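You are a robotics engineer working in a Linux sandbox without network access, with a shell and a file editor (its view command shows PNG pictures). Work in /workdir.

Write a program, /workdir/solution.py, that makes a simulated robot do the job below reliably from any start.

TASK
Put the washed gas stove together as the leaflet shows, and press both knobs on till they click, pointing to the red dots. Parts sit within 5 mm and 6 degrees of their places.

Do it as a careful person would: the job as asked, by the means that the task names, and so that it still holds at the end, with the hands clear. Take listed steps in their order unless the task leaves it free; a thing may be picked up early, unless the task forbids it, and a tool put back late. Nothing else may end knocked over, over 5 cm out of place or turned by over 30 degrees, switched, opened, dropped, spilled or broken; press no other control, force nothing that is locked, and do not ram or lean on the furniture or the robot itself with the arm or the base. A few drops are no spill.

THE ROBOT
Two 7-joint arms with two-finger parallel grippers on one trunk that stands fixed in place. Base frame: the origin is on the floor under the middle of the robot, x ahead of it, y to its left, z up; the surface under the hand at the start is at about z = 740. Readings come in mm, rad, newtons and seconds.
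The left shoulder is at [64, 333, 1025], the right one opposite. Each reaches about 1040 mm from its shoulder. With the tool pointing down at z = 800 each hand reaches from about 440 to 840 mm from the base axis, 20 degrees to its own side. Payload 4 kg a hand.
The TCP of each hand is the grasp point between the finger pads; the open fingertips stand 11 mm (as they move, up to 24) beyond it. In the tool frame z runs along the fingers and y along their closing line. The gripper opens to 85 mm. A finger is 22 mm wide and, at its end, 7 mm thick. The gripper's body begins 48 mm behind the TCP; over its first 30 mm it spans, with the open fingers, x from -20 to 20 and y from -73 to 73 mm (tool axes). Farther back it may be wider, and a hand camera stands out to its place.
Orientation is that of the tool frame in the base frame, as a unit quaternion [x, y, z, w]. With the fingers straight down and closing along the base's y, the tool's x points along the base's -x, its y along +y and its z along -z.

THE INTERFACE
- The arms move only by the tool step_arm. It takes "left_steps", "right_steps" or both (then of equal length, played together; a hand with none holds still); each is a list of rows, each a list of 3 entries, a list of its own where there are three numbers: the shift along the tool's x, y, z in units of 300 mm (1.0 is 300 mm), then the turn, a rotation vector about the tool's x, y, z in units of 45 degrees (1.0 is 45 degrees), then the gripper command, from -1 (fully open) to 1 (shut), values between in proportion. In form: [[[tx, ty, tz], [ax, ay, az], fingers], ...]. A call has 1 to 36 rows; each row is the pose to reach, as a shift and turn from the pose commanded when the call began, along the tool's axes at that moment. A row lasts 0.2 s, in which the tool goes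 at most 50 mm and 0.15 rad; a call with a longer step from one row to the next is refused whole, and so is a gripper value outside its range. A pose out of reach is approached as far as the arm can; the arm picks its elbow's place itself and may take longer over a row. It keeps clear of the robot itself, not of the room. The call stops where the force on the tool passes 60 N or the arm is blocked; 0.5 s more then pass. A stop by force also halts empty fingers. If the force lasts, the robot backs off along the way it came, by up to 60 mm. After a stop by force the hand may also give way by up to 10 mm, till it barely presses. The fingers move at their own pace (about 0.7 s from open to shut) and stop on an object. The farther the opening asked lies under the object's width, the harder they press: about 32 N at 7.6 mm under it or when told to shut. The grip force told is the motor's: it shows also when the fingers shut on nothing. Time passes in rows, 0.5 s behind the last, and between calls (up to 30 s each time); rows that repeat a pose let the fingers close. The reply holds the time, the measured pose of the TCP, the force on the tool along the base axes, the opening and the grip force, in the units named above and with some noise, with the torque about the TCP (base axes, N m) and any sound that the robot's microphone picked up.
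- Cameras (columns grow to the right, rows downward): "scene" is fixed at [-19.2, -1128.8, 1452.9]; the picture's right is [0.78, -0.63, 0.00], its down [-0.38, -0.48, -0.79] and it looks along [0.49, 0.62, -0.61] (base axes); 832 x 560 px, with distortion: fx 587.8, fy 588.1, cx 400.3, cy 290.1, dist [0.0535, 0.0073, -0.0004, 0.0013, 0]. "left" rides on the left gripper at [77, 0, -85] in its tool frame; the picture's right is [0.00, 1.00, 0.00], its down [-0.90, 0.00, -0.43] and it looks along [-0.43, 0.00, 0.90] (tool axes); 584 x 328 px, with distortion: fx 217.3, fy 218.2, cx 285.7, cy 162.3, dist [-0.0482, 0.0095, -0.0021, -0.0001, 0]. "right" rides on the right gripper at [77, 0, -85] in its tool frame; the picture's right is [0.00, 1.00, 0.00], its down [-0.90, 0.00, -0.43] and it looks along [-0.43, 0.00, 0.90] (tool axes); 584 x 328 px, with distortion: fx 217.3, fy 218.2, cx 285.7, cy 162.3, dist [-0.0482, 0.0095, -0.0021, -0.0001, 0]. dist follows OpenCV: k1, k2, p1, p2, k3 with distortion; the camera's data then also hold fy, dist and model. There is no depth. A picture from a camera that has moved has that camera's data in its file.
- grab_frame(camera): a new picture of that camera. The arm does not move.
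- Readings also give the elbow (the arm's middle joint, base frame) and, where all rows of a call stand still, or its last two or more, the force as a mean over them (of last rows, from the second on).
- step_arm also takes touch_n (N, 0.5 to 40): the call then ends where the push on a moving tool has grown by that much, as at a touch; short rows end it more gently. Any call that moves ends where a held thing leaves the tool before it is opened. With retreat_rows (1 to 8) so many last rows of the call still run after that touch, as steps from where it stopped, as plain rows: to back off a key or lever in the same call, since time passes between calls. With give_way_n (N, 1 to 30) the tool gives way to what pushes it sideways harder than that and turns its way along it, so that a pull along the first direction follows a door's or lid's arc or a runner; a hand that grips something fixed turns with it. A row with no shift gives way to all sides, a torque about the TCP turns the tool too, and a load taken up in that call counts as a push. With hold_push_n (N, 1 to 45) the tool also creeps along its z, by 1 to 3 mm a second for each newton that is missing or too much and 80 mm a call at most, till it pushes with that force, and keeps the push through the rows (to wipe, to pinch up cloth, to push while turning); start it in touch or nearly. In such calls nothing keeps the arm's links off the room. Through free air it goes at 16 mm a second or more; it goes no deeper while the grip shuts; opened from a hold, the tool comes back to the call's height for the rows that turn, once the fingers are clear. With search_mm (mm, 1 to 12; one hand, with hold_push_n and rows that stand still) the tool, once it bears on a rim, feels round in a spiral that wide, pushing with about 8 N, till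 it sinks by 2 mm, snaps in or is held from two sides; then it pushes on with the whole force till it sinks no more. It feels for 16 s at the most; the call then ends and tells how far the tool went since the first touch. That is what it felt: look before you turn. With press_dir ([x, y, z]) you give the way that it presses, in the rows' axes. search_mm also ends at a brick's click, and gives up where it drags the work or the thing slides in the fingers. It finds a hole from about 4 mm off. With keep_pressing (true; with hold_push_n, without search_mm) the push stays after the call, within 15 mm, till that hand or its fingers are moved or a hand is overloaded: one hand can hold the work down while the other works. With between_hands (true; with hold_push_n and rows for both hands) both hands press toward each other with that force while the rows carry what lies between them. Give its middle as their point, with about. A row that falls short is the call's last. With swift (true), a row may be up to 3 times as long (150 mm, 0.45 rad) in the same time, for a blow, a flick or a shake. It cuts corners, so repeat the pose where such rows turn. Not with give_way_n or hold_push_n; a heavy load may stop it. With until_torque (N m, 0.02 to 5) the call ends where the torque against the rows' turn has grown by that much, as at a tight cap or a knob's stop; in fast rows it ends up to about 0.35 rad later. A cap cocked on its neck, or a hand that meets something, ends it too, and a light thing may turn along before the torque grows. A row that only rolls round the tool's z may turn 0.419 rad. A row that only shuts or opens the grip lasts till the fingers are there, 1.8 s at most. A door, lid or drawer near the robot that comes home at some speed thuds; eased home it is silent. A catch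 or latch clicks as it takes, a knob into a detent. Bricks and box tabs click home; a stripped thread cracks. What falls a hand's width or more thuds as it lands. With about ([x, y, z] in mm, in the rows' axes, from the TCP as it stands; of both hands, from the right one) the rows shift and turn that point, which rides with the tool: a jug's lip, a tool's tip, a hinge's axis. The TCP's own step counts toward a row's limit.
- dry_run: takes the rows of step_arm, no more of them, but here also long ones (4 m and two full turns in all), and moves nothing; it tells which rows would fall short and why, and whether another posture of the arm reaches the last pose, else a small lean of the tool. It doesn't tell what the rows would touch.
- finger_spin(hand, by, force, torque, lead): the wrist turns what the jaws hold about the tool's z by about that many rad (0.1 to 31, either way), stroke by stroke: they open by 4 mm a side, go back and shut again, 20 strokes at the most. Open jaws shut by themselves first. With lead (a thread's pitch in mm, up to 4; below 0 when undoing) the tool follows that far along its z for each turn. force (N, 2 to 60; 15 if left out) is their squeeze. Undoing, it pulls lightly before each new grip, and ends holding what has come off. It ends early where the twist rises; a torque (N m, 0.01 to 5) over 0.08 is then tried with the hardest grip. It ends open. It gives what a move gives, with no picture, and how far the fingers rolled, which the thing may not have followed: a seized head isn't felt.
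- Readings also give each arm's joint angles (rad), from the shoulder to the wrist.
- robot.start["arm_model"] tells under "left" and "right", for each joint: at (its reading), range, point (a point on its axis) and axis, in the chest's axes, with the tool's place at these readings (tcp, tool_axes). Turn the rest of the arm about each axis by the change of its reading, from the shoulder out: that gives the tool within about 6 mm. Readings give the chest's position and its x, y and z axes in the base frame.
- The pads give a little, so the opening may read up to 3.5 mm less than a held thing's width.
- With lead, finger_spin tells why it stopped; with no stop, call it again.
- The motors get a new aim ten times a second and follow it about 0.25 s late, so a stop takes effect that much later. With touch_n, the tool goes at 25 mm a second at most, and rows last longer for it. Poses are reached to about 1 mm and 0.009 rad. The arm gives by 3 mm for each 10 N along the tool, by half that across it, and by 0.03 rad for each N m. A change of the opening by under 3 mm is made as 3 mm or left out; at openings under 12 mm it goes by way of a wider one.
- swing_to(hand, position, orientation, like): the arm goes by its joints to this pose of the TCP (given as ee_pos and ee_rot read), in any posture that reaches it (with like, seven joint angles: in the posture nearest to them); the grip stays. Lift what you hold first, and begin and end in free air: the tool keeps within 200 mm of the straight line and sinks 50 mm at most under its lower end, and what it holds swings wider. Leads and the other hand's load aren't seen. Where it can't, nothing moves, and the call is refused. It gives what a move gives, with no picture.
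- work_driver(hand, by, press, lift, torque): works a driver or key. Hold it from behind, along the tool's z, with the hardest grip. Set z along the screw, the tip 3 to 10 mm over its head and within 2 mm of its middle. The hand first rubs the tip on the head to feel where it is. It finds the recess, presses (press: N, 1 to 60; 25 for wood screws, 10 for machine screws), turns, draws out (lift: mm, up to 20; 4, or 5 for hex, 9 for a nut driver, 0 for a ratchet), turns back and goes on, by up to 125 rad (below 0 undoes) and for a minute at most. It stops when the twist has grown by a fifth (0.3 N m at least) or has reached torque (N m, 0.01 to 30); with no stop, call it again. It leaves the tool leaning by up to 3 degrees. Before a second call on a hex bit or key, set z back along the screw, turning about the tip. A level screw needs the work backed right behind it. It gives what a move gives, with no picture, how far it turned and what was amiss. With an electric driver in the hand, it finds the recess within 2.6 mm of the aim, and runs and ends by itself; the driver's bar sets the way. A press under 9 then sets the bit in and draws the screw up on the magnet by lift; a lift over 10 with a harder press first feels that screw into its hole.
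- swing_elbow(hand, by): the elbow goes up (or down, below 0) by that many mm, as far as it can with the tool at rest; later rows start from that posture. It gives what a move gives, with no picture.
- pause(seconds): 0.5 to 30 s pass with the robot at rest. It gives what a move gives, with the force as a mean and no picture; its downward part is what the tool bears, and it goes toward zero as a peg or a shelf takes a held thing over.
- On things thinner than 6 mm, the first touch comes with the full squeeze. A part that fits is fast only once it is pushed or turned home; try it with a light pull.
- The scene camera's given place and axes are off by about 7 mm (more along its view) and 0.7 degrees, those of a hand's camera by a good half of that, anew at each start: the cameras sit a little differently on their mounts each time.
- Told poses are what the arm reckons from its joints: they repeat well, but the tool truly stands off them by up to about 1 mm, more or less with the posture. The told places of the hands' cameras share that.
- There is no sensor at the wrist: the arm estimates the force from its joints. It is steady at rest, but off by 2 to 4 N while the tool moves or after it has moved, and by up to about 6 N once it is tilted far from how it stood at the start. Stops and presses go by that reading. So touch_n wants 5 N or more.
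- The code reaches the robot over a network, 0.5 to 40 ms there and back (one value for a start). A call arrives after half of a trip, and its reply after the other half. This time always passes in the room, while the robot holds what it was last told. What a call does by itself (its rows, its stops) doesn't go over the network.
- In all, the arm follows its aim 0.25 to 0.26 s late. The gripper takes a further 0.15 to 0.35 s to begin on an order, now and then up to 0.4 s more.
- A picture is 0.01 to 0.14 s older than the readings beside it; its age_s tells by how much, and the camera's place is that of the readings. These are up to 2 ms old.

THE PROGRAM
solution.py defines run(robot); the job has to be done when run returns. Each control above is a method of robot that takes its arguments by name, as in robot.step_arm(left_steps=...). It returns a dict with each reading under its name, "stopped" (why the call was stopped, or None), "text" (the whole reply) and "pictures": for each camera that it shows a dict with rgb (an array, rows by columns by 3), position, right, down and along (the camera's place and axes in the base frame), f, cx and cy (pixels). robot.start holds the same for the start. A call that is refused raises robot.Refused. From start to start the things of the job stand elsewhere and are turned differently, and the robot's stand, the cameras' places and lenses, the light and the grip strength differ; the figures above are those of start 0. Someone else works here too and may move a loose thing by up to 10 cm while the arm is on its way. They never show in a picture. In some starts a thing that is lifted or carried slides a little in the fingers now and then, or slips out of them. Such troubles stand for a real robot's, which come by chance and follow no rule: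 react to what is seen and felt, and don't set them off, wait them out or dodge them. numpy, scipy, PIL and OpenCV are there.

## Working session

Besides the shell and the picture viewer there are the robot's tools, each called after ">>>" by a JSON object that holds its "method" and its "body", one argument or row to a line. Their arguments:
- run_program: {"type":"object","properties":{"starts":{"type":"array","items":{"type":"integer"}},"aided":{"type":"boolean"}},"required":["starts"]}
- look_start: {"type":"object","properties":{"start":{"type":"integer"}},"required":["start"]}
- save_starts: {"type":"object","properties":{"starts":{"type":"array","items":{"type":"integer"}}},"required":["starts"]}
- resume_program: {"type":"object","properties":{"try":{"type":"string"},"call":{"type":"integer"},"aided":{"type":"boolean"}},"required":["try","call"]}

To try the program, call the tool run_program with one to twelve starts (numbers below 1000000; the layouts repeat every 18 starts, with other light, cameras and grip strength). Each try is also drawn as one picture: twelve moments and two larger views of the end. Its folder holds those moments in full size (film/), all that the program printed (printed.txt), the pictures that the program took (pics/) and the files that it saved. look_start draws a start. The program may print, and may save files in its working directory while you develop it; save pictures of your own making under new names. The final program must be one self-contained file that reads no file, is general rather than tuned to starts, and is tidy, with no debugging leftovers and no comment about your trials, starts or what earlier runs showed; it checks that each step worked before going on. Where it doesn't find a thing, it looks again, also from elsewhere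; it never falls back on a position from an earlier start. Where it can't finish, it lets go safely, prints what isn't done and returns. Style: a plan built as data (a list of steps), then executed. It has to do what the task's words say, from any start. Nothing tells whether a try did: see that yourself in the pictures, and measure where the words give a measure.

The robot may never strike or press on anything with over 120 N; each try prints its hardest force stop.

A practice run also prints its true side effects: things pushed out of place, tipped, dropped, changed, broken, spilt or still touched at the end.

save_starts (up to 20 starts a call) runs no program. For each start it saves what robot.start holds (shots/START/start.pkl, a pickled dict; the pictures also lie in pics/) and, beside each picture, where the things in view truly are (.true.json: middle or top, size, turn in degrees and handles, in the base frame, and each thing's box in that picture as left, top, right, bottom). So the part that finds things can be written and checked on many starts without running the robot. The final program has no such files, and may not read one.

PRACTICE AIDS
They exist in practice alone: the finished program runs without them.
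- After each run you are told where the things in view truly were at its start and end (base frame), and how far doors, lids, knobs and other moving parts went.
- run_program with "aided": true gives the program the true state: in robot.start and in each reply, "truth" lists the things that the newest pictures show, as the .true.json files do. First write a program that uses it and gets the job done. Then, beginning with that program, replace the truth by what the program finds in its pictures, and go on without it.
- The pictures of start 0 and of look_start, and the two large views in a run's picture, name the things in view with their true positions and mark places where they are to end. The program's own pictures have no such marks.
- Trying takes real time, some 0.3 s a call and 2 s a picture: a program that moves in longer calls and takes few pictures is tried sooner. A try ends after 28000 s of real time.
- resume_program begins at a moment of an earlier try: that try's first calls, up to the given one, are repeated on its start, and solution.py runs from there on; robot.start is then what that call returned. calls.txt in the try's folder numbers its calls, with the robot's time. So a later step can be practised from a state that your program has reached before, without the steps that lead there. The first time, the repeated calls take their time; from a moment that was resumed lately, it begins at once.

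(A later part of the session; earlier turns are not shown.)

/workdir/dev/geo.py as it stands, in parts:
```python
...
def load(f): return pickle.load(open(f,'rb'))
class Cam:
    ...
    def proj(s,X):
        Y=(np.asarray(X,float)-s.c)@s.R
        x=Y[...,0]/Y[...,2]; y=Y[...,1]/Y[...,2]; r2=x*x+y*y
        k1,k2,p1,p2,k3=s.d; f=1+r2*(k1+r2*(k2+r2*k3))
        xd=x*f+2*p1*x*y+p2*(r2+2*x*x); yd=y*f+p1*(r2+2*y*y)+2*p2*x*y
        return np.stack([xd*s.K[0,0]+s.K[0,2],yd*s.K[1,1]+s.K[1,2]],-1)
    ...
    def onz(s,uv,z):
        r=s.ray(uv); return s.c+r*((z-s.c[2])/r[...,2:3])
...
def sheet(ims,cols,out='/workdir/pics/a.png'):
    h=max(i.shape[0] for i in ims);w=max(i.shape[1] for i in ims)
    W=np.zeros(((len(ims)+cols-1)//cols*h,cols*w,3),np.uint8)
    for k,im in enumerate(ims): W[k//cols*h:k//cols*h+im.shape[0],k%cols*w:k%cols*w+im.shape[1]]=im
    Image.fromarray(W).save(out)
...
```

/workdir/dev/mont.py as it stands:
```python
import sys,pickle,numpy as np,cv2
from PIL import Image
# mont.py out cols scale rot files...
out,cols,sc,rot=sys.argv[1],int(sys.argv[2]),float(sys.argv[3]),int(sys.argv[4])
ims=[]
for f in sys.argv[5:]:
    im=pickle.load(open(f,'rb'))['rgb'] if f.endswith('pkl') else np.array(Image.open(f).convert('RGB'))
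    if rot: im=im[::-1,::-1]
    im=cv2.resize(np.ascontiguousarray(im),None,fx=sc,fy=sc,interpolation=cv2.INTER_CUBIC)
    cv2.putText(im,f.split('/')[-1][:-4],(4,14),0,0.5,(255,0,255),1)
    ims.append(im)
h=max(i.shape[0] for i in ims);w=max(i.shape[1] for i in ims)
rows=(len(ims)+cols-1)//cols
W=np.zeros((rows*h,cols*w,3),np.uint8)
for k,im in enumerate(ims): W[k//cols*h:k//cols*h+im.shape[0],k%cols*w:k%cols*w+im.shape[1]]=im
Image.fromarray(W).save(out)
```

View /workdir/pics/a.png

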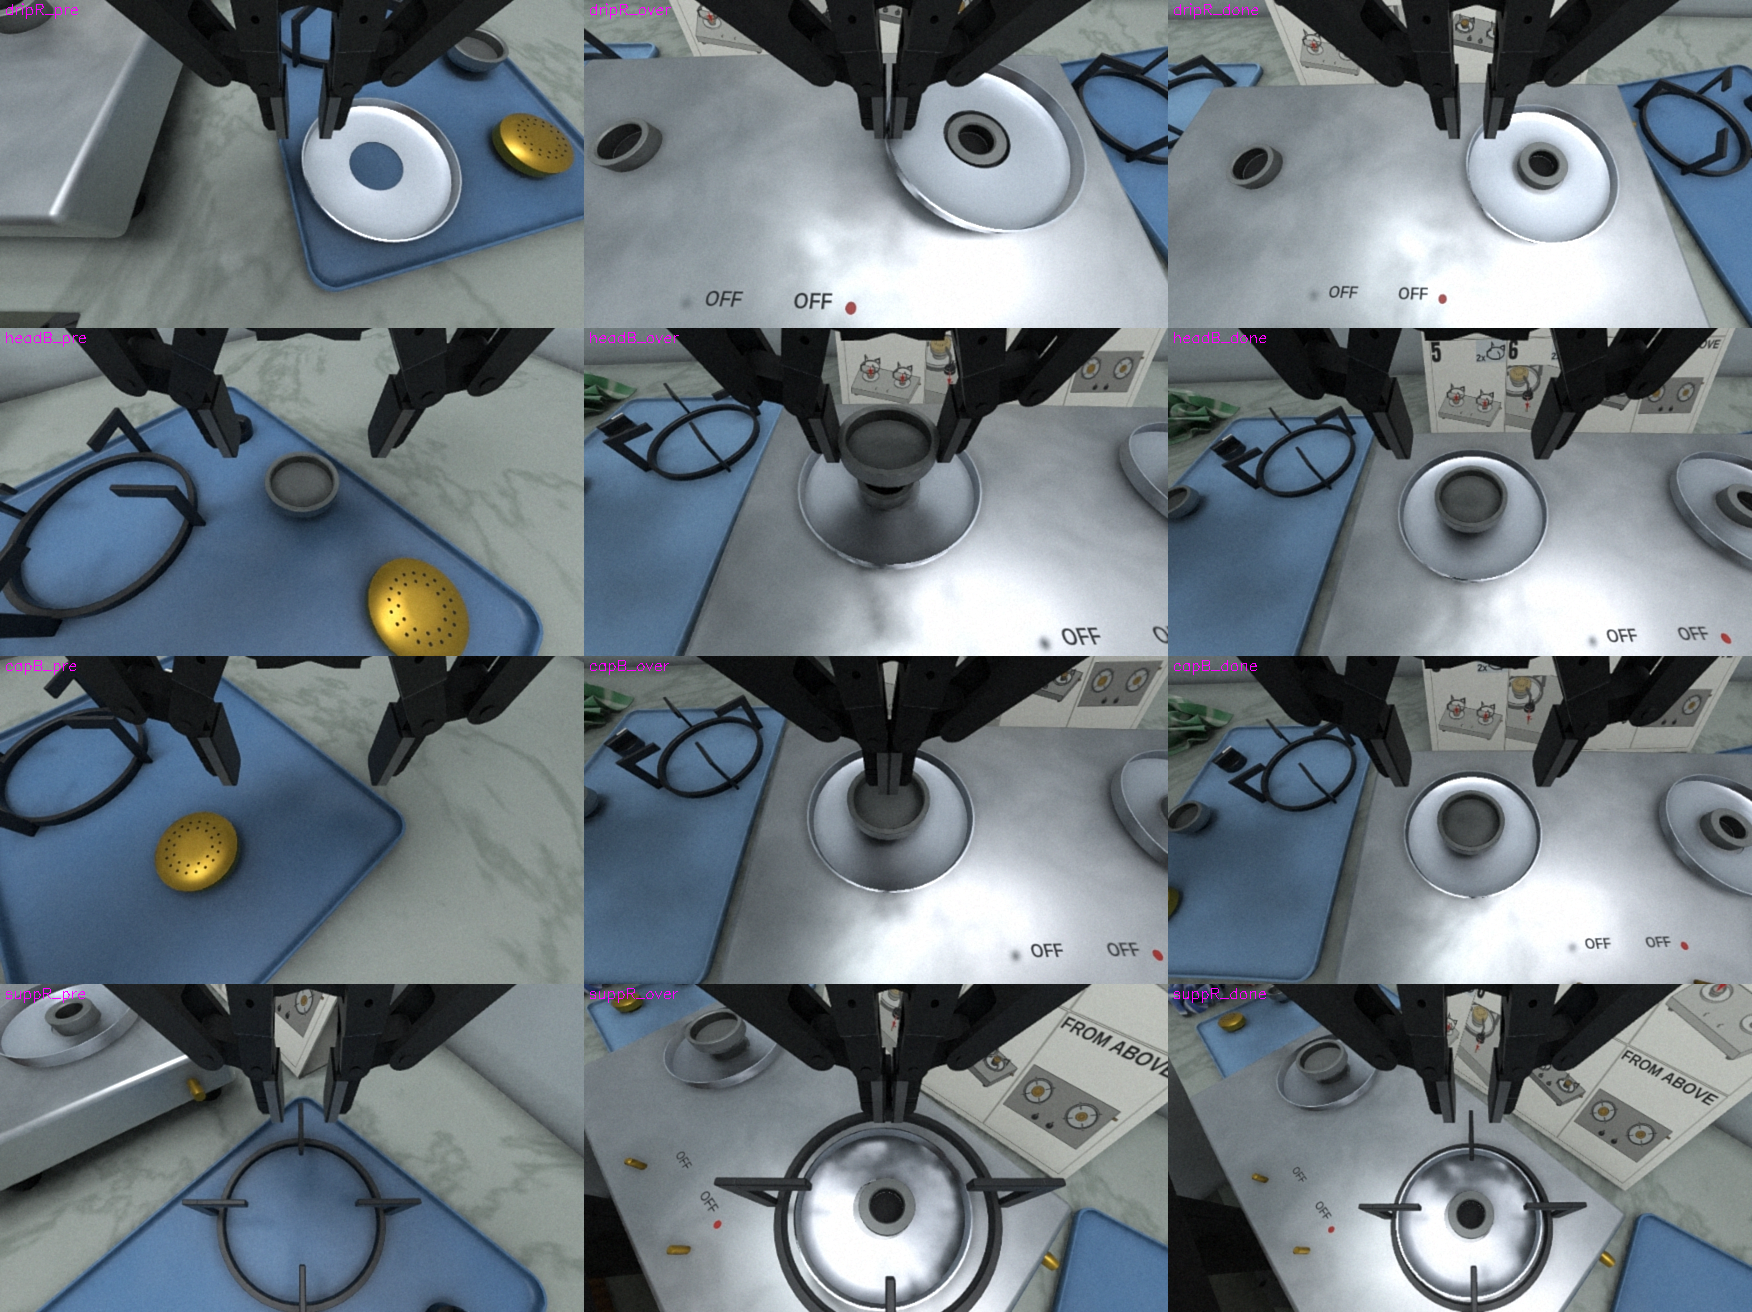

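```bash
cd /workdir; ls runs/007_start0/pics | head; cat runs/007_start0/pics/003*.json | head -40; python - <<'E'
import sys; sys.path.insert(0,'dev')
from geo import *
s=load('shots/0/start.pkl'); print(s.keys()); 
for j in s['arm_model']['right']['joints'] if 'joints' in s['arm_model']['right'] else []: print(j)
print({k:v for k,v in s['arm_model']['right'].items() if k!='joints'})
for f in sorted(glob.glob('runs/006_start0/*.pkl'))[:40:2]:
    p=load(f); st=p['state']; R=Rot.from_quat(st['right_ee_rot']).as_matrix()
    Rc=np.array([p['right'],p['down'],p['along']]).T
    print(f[-12:],np.round(np.array(p['position'])-st['right_ee_pos']-R@[77,0,-85],2), (R.T@Rc)[:,2].round(4), st['right_ee_pos'], np.round(st['right_joint angles'],2), st.get("right joints allow a turn about the tool's z of"))
E
```

```text
000_left.json
000_left.png
000_right.json
000_right.png
000_scene.json
000_scene.png
007_right.json
007_right.png
011_right.json
011_right.png
dict_keys(['stopped', 'text', 't', 'left_ee_pos', 'left_ee_rot', 'left_force', 'left_torque', 'left_finger_gap', 'left_grasp_force', 'left_joint angles', 'left_elbow', 'right_ee_pos', 'right_ee_rot', 'right_force', 'right_torque', 'right_finger_gap', 'right_grasp_force', 'right_joint angles', 'right_elbow', 'chest position', 'chest axes', 'pictures', 'arm_model'])
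{'at': [-0.31084, 0.34383, 0.4866, 1.39417, -0.15882, 1.44234, -2.34799], 'range': [[-3.05433, 3.05433], [-2.19911, 2.19911], [-3.05433, 3.05433], [0.03491, 2.53073], [-3.05433, 3.05433], [-2.04204, 2.04204], [-3.05433, 3.05433]], 'point': [[60.0, -330.0, -128.4], [58.4, -335.1, 0.0], [123.9, -362.9, 198.1], [195.8, -380.1, 395.1], [345.2, -522.9, 367.5], [419.0, -597.7, 354.0], [419.1, -597.7, 186.5]], 'axis': [[0.0, 0.0, 1.0], [0.3058, 0.9521, 0.0], [-0.3209, 0.1031, -0.9415], [0.6895, 0.7069, -0.1576], [-0.6956, 0.707, 0.1278], [0.7127, 0.7014, -0.0008], [0.0003, 0.0008, 1.0]], 'slides': [False, False, False, False, False, False, False], 'tcp': [419.1, -597.8, 44.5], 'tool_axes': [[-1.0, -0.0002, 0.0003], [-0.0002, 1.0, -0.0008], [-0.0003, -0.0008, -1.0]]}
0/Lknob0.pkl [ 216.82  611.1  -252.61] [-0.4364 -0.0078  0.8996] [452.1, -449.0, 1049.8] [ 0.61  0.72  1.7   1.58 -0.71  1.66 -2.08] None
0/Lknob2.pkl [ 231.92  585.5  -252.81] [-0.2222  0.3687  0.9026] [452.1, -449.0, 1049.8] [ 0.61  0.72  1.7   1.58 -0.71  1.66 -2.08] None
0/Lknob4.pkl [ 200.62  662.5  -279.31] [-0.4118 -0.7185  0.5604] [452.2, -449.0, 1049.9] [ 0.61  0.72  1.7   1.57 -0.71  1.66 -2.08] None
rt0/cal1.pkl [ 0.53 -0.72 -1.43] [-0.4309  0.0013  0.9024] [458.6, -364.2, 983.2] [ 0.74  1.13  2.03  1.76 -1.01  1.89 -2.97] None
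rt0/cal3.pkl [ 0.92 -0.13 -1.7 ] [-4.303e-01  7.000e-04  9.027e-01] [461.6, -338.7, 983.4] [ 0.9   0.76  1.65  1.76 -0.77  1.48 -1.5 ] None
rt0/cal5.pkl [ 0.64 -0.27 -1.48] [-0.4319  0.0011  0.9019] [416.0, -409.4, 990.2] [ 0.43  0.46  1.42  1.96 -0.84  1.45 -0.81] None
rt0/cal7.pkl [ 0.71 -0.65 -1.42] [-0.431   0.0018  0.9023] [414.7, -290.9, 989.5] [ 1.14  1.45  2.46  2.01 -1.    1.84 -3.06] None
rt0/capA.pkl [ 0.86 -0.54 -1.22] [-4.310e-01  8.000e-04  9.023e-01] [417.9, -892.4, 816.3] [-0.54  1.1   1.1   1.39 -1.33  1.09 -1.99] None
t0/capLA.pkl [ 0.72 -0.39 -1.29] [-4.301e-01  8.000e-04  9.028e-01] [425.7, 168.1, 816.5] [ 1.67  1.34  1.57  1.62 -1.55  1.27 -2.48] None
rt0/capS.pkl [ 0.87 -0.67 -1.11] [-4.294e-01  1.000e-04  9.031e-01] [374.9, -808.4, 816.0] [-0.13  1.06  1.11  2.18 -2.43  0.68 -1.46] None
t0/dripB.pkl [ 0.56 -0.41 -1.16] [-4.293e-01  4.000e-04  9.032e-01] [378.3, -777.4, 829.6] [-0.33  1.44  1.78  1.45 -1.46  1.8  -3.06] None
0/dripLB.pkl [ 0.57 -0.22 -1.11] [-4.296e-01  8.000e-04  9.030e-01] [418.9, 48.4, 849.5] [ 1.49  1.18  1.51  1.55 -1.17  1.52 -1.53] None
0/fing10.pkl [ 0.71 -0.4  -1.44] [-4.295e-01 -5.000e-04  9.031e-01] [399.9, -349.5, 960.1] [ 1.    0.75  1.78  1.99 -0.75  1.39 -2.14] [1.396, -6.109]
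0/fing40.pkl [ 0.84 -0.48 -1.19] [-4.301e-01  1.000e-04  9.027e-01] [399.3, -349.2, 960.2] [ 1.    0.75  1.77  1.99 -0.75  1.4  -2.13] [1.396, -6.109]
0/fing70.pkl [ 0.53 -0.49 -1.55] [-4.310e-01 -1.000e-04  9.023e-01] [400.5, -349.8, 959.9] [ 1.    0.75  1.77  1.99 -0.75  1.4  -2.13] [1.396, -6.109]
t0/headA.pkl [ 0.94 -0.48 -0.88] [-0.4286 -0.0012  0.9035] [526.2, -877.8, 820.4] [-0.44  1.17  1.12  1.18 -1.29  1.11 -2.28] None
0/headLA.pkl [ 0.75 -0.09 -1.14] [-4.293e-01 -6.000e-04  9.031e-01] [536.0, 174.8, 820.1] [ 1.4   1.35  1.53  1.3  -1.55  1.31 -2.52] None
0/headLS.pkl [ 0.78  0.11 -1.31] [-0.4314 -0.0011  0.9022] [494.7, 121.1, 810.0] [ 1.4   1.15  1.2   1.94 -2.08  1.15 -1.33] None
t0/knobA.pkl [ 0.62 -0.75 -1.46] [-0.4304  0.0024  0.9027] [631.1, -856.8, 819.9] [-0.42  1.27  1.16  0.82 -1.24  1.19 -2.64] None
t0/sockL.pkl [ 0.47 -0.13 -1.45] [-4.305e-01  4.000e-04  9.026e-01] [525.8, -221.7, 870.1] [ 0.97  1.26  1.74  1.69 -1.24  1.69 -2.37] Nonecat: 'runs/007_start0/pics/003*.json': No such file or directory
```

```bash
cd /workdir; python dev/mont.py pics/a.png 3 1 1 $(for i in 0 1 2 3 4 5 6 7 8 9 10 11; do echo shots/$i/pics/000_left.png; done); python - <<'E'
import json,glob
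for i in range(18):
    T={}
    for f in glob.glob(f'shots/{i}/pics/*.true.json'):
        for t in json.load(open(f))['things']: T[(t['name'],tuple(t['centre']))]=t
    s=[t for t in T.values() if t['name']=='gas stove'][0]['centre']
    print(i,s,[(t['name'][:7],round(t['centre'][0]-s[0]),round(t['centre'][1]-s[1]),t['yaw']) for t in T.values() if any(k in t['name'] for k in('leaf','blue','instr'))])
print(set(k[0] for k in T))
E
```

```text
0 [450.0, -350.0, 784.0] [('blue tr', 44, -427, -77.0), ('light b', 71, 424, -91.0)]
1 [450.0, -351.0, 784.0] [('light b', 43, 410, -86.0), ('leaflet', 260, 19, -89.0)]Traceback (most recent call last):
  File "<stdin>", line 7, in <module>
KeyError: 'yaw'
```

View /workdir/pics/a.png

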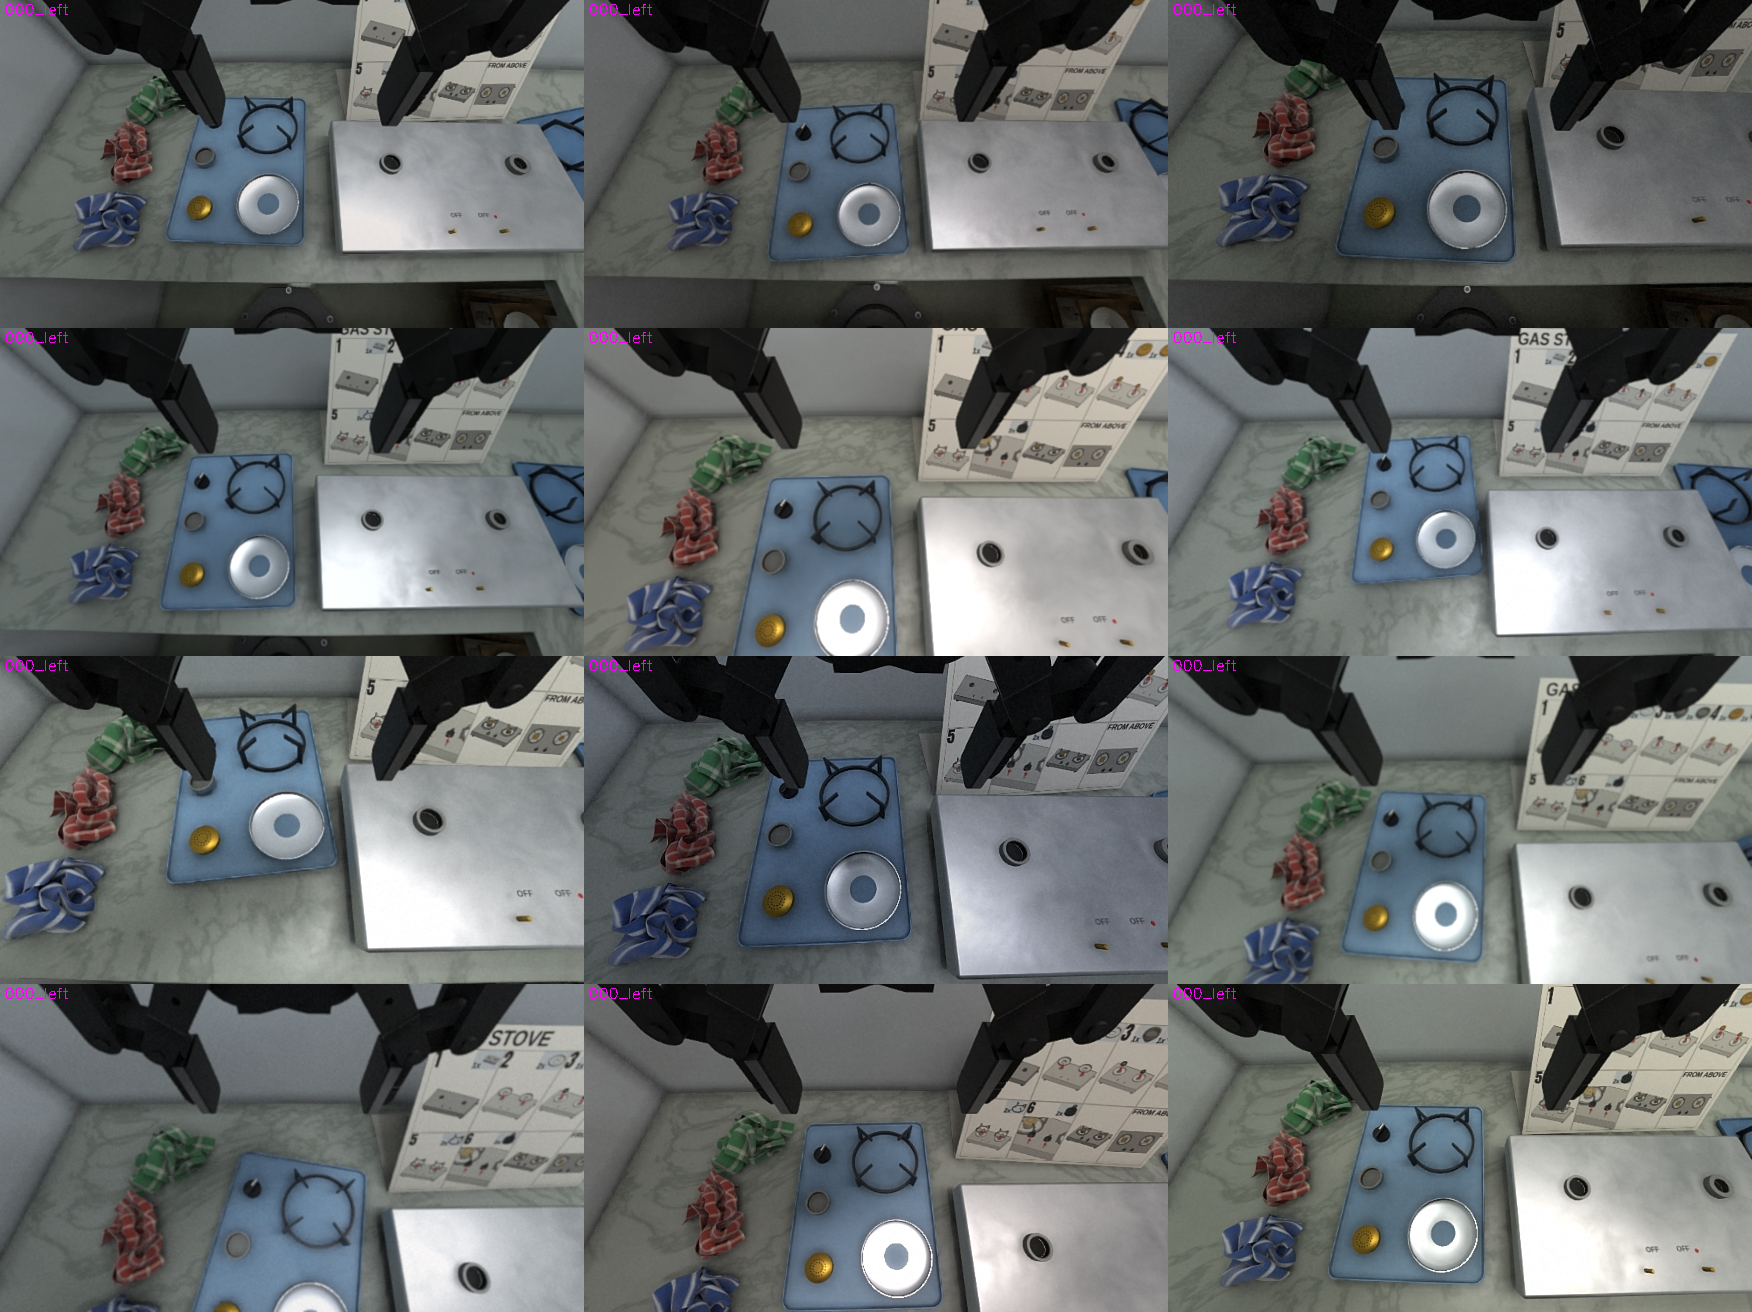

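```bash
cd /workdir; cat > dev/t.py <<'E'
import sys; sys.path.insert(0,'dev')
from geo import *
import json
corner={0:(95,62),1:(667-584,66),3:(83,411-328),4:(620-584,418-328),5:(1240-1168,417-328),8:(1243-1168,764-656),9:(75,1100-984),10:(668-584,1088-984)}
for i,(u,v) in corner.items():
    c=Cam(load(f'shots/{i}/start.pkl')['pictures']['left'])
    T={}
    for f in glob.glob(f'shots/{i}/pics/*.true.json'):
        for t in json.load(open(f))['things']: T[t['name']]=t
    print(i,c.onz(np.array([583.-u,327-v]),740).round(),T['gas stove']['centre'],[ (t['centre'],t['size'],t.get('yaw')) for n,t in T.items() if 'leaf' in n])
def tip(g): return 24.3-57*(1-np.cos(np.arcsin((g/2-5)/57)))
def boxes(g):
    t=tip(g); y=g/2
    B=[]
    for s in (1,-1):
        B.append([(x,s*yy,z) for x in(-12,12) for yy,z in((y-0.5,t-1),(y+8,t-1),(y+16,t-36),(y-0.5,t-45))])
        B.append([(x,s*yy,z) for x in(-19,19) for yy,z in((y+3,t-42),(y+14,t-38),(y+32,t-42),(72,-48),(72,-75),(5,-75),(5,-60))])
    B.append([(x,yy,z) for x in(-32,32) for yy in(-35,35) for z in(-52,-80)])
    return B
cal=np.load('dev/cal1.npy'); ims=[]
for g in (85,70,55,40,25,0):
    p=load(f'runs/006_start0/fing{g}.pkl'); c=Cam(p,cal[:6]); st=p['state']; R=Rot.from_quat(st['right_ee_rot']).as_matrix()
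    im=(255*(p['rgb']/255.)**0.6).astype(np.uint8).copy()
    for B in boxes(st['right_finger_gap']):
        q=c.proj(np.array(B)@R.T+st['right_ee_pos']+[0.7,-0.4,-1.4])
        cv2.polylines(im,[cv2.convexHull(q.astype(np.int32))],True,(255,0,0))
    ims.append(cv2.resize(im[::-1,::-1][:200],None,fx=1.5,fy=1.5))
sheet(ims,2)
E
python dev/t.py
```

```text
0 [857. 579. 740.] [450.0, -350.0, 784.0] []
1 [855. 636. 740.] [450.0, -351.0, 784.0] [([710.0, -332.0, 873.0], [420.0, 193.0, 265.0], -89.0)]
3 [804. 602. 740.] [400.0, -351.0, 784.0] [([698.0, -349.0, 873.0], [420.0, 193.0, 265.0], -89.0)]
4 [908. 705. 740.] [500.0, -350.0, 784.0] [([794.0, -332.0, 873.0], [420.0, 193.0, 265.0], -90.0)]
5 [862. 624. 740.] [450.0, -350.0, 784.0] [([747.0, -360.0, 873.0], [420.0, 193.0, 265.0], -89.0)]
8 [788. 582. 740.] [400.0, -401.0, 784.0] [([678.0, -397.0, 873.0], [420.0, 193.0, 265.0], -91.0)]
9 [807. 518. 740.] [400.0, -451.0, 784.0] []
10 [856. 555. 740.] [450.0, -400.0, 784.0] [([740.0, -401.0, 873.0], [420.0, 193.0, 265.0], -93.0)]
```

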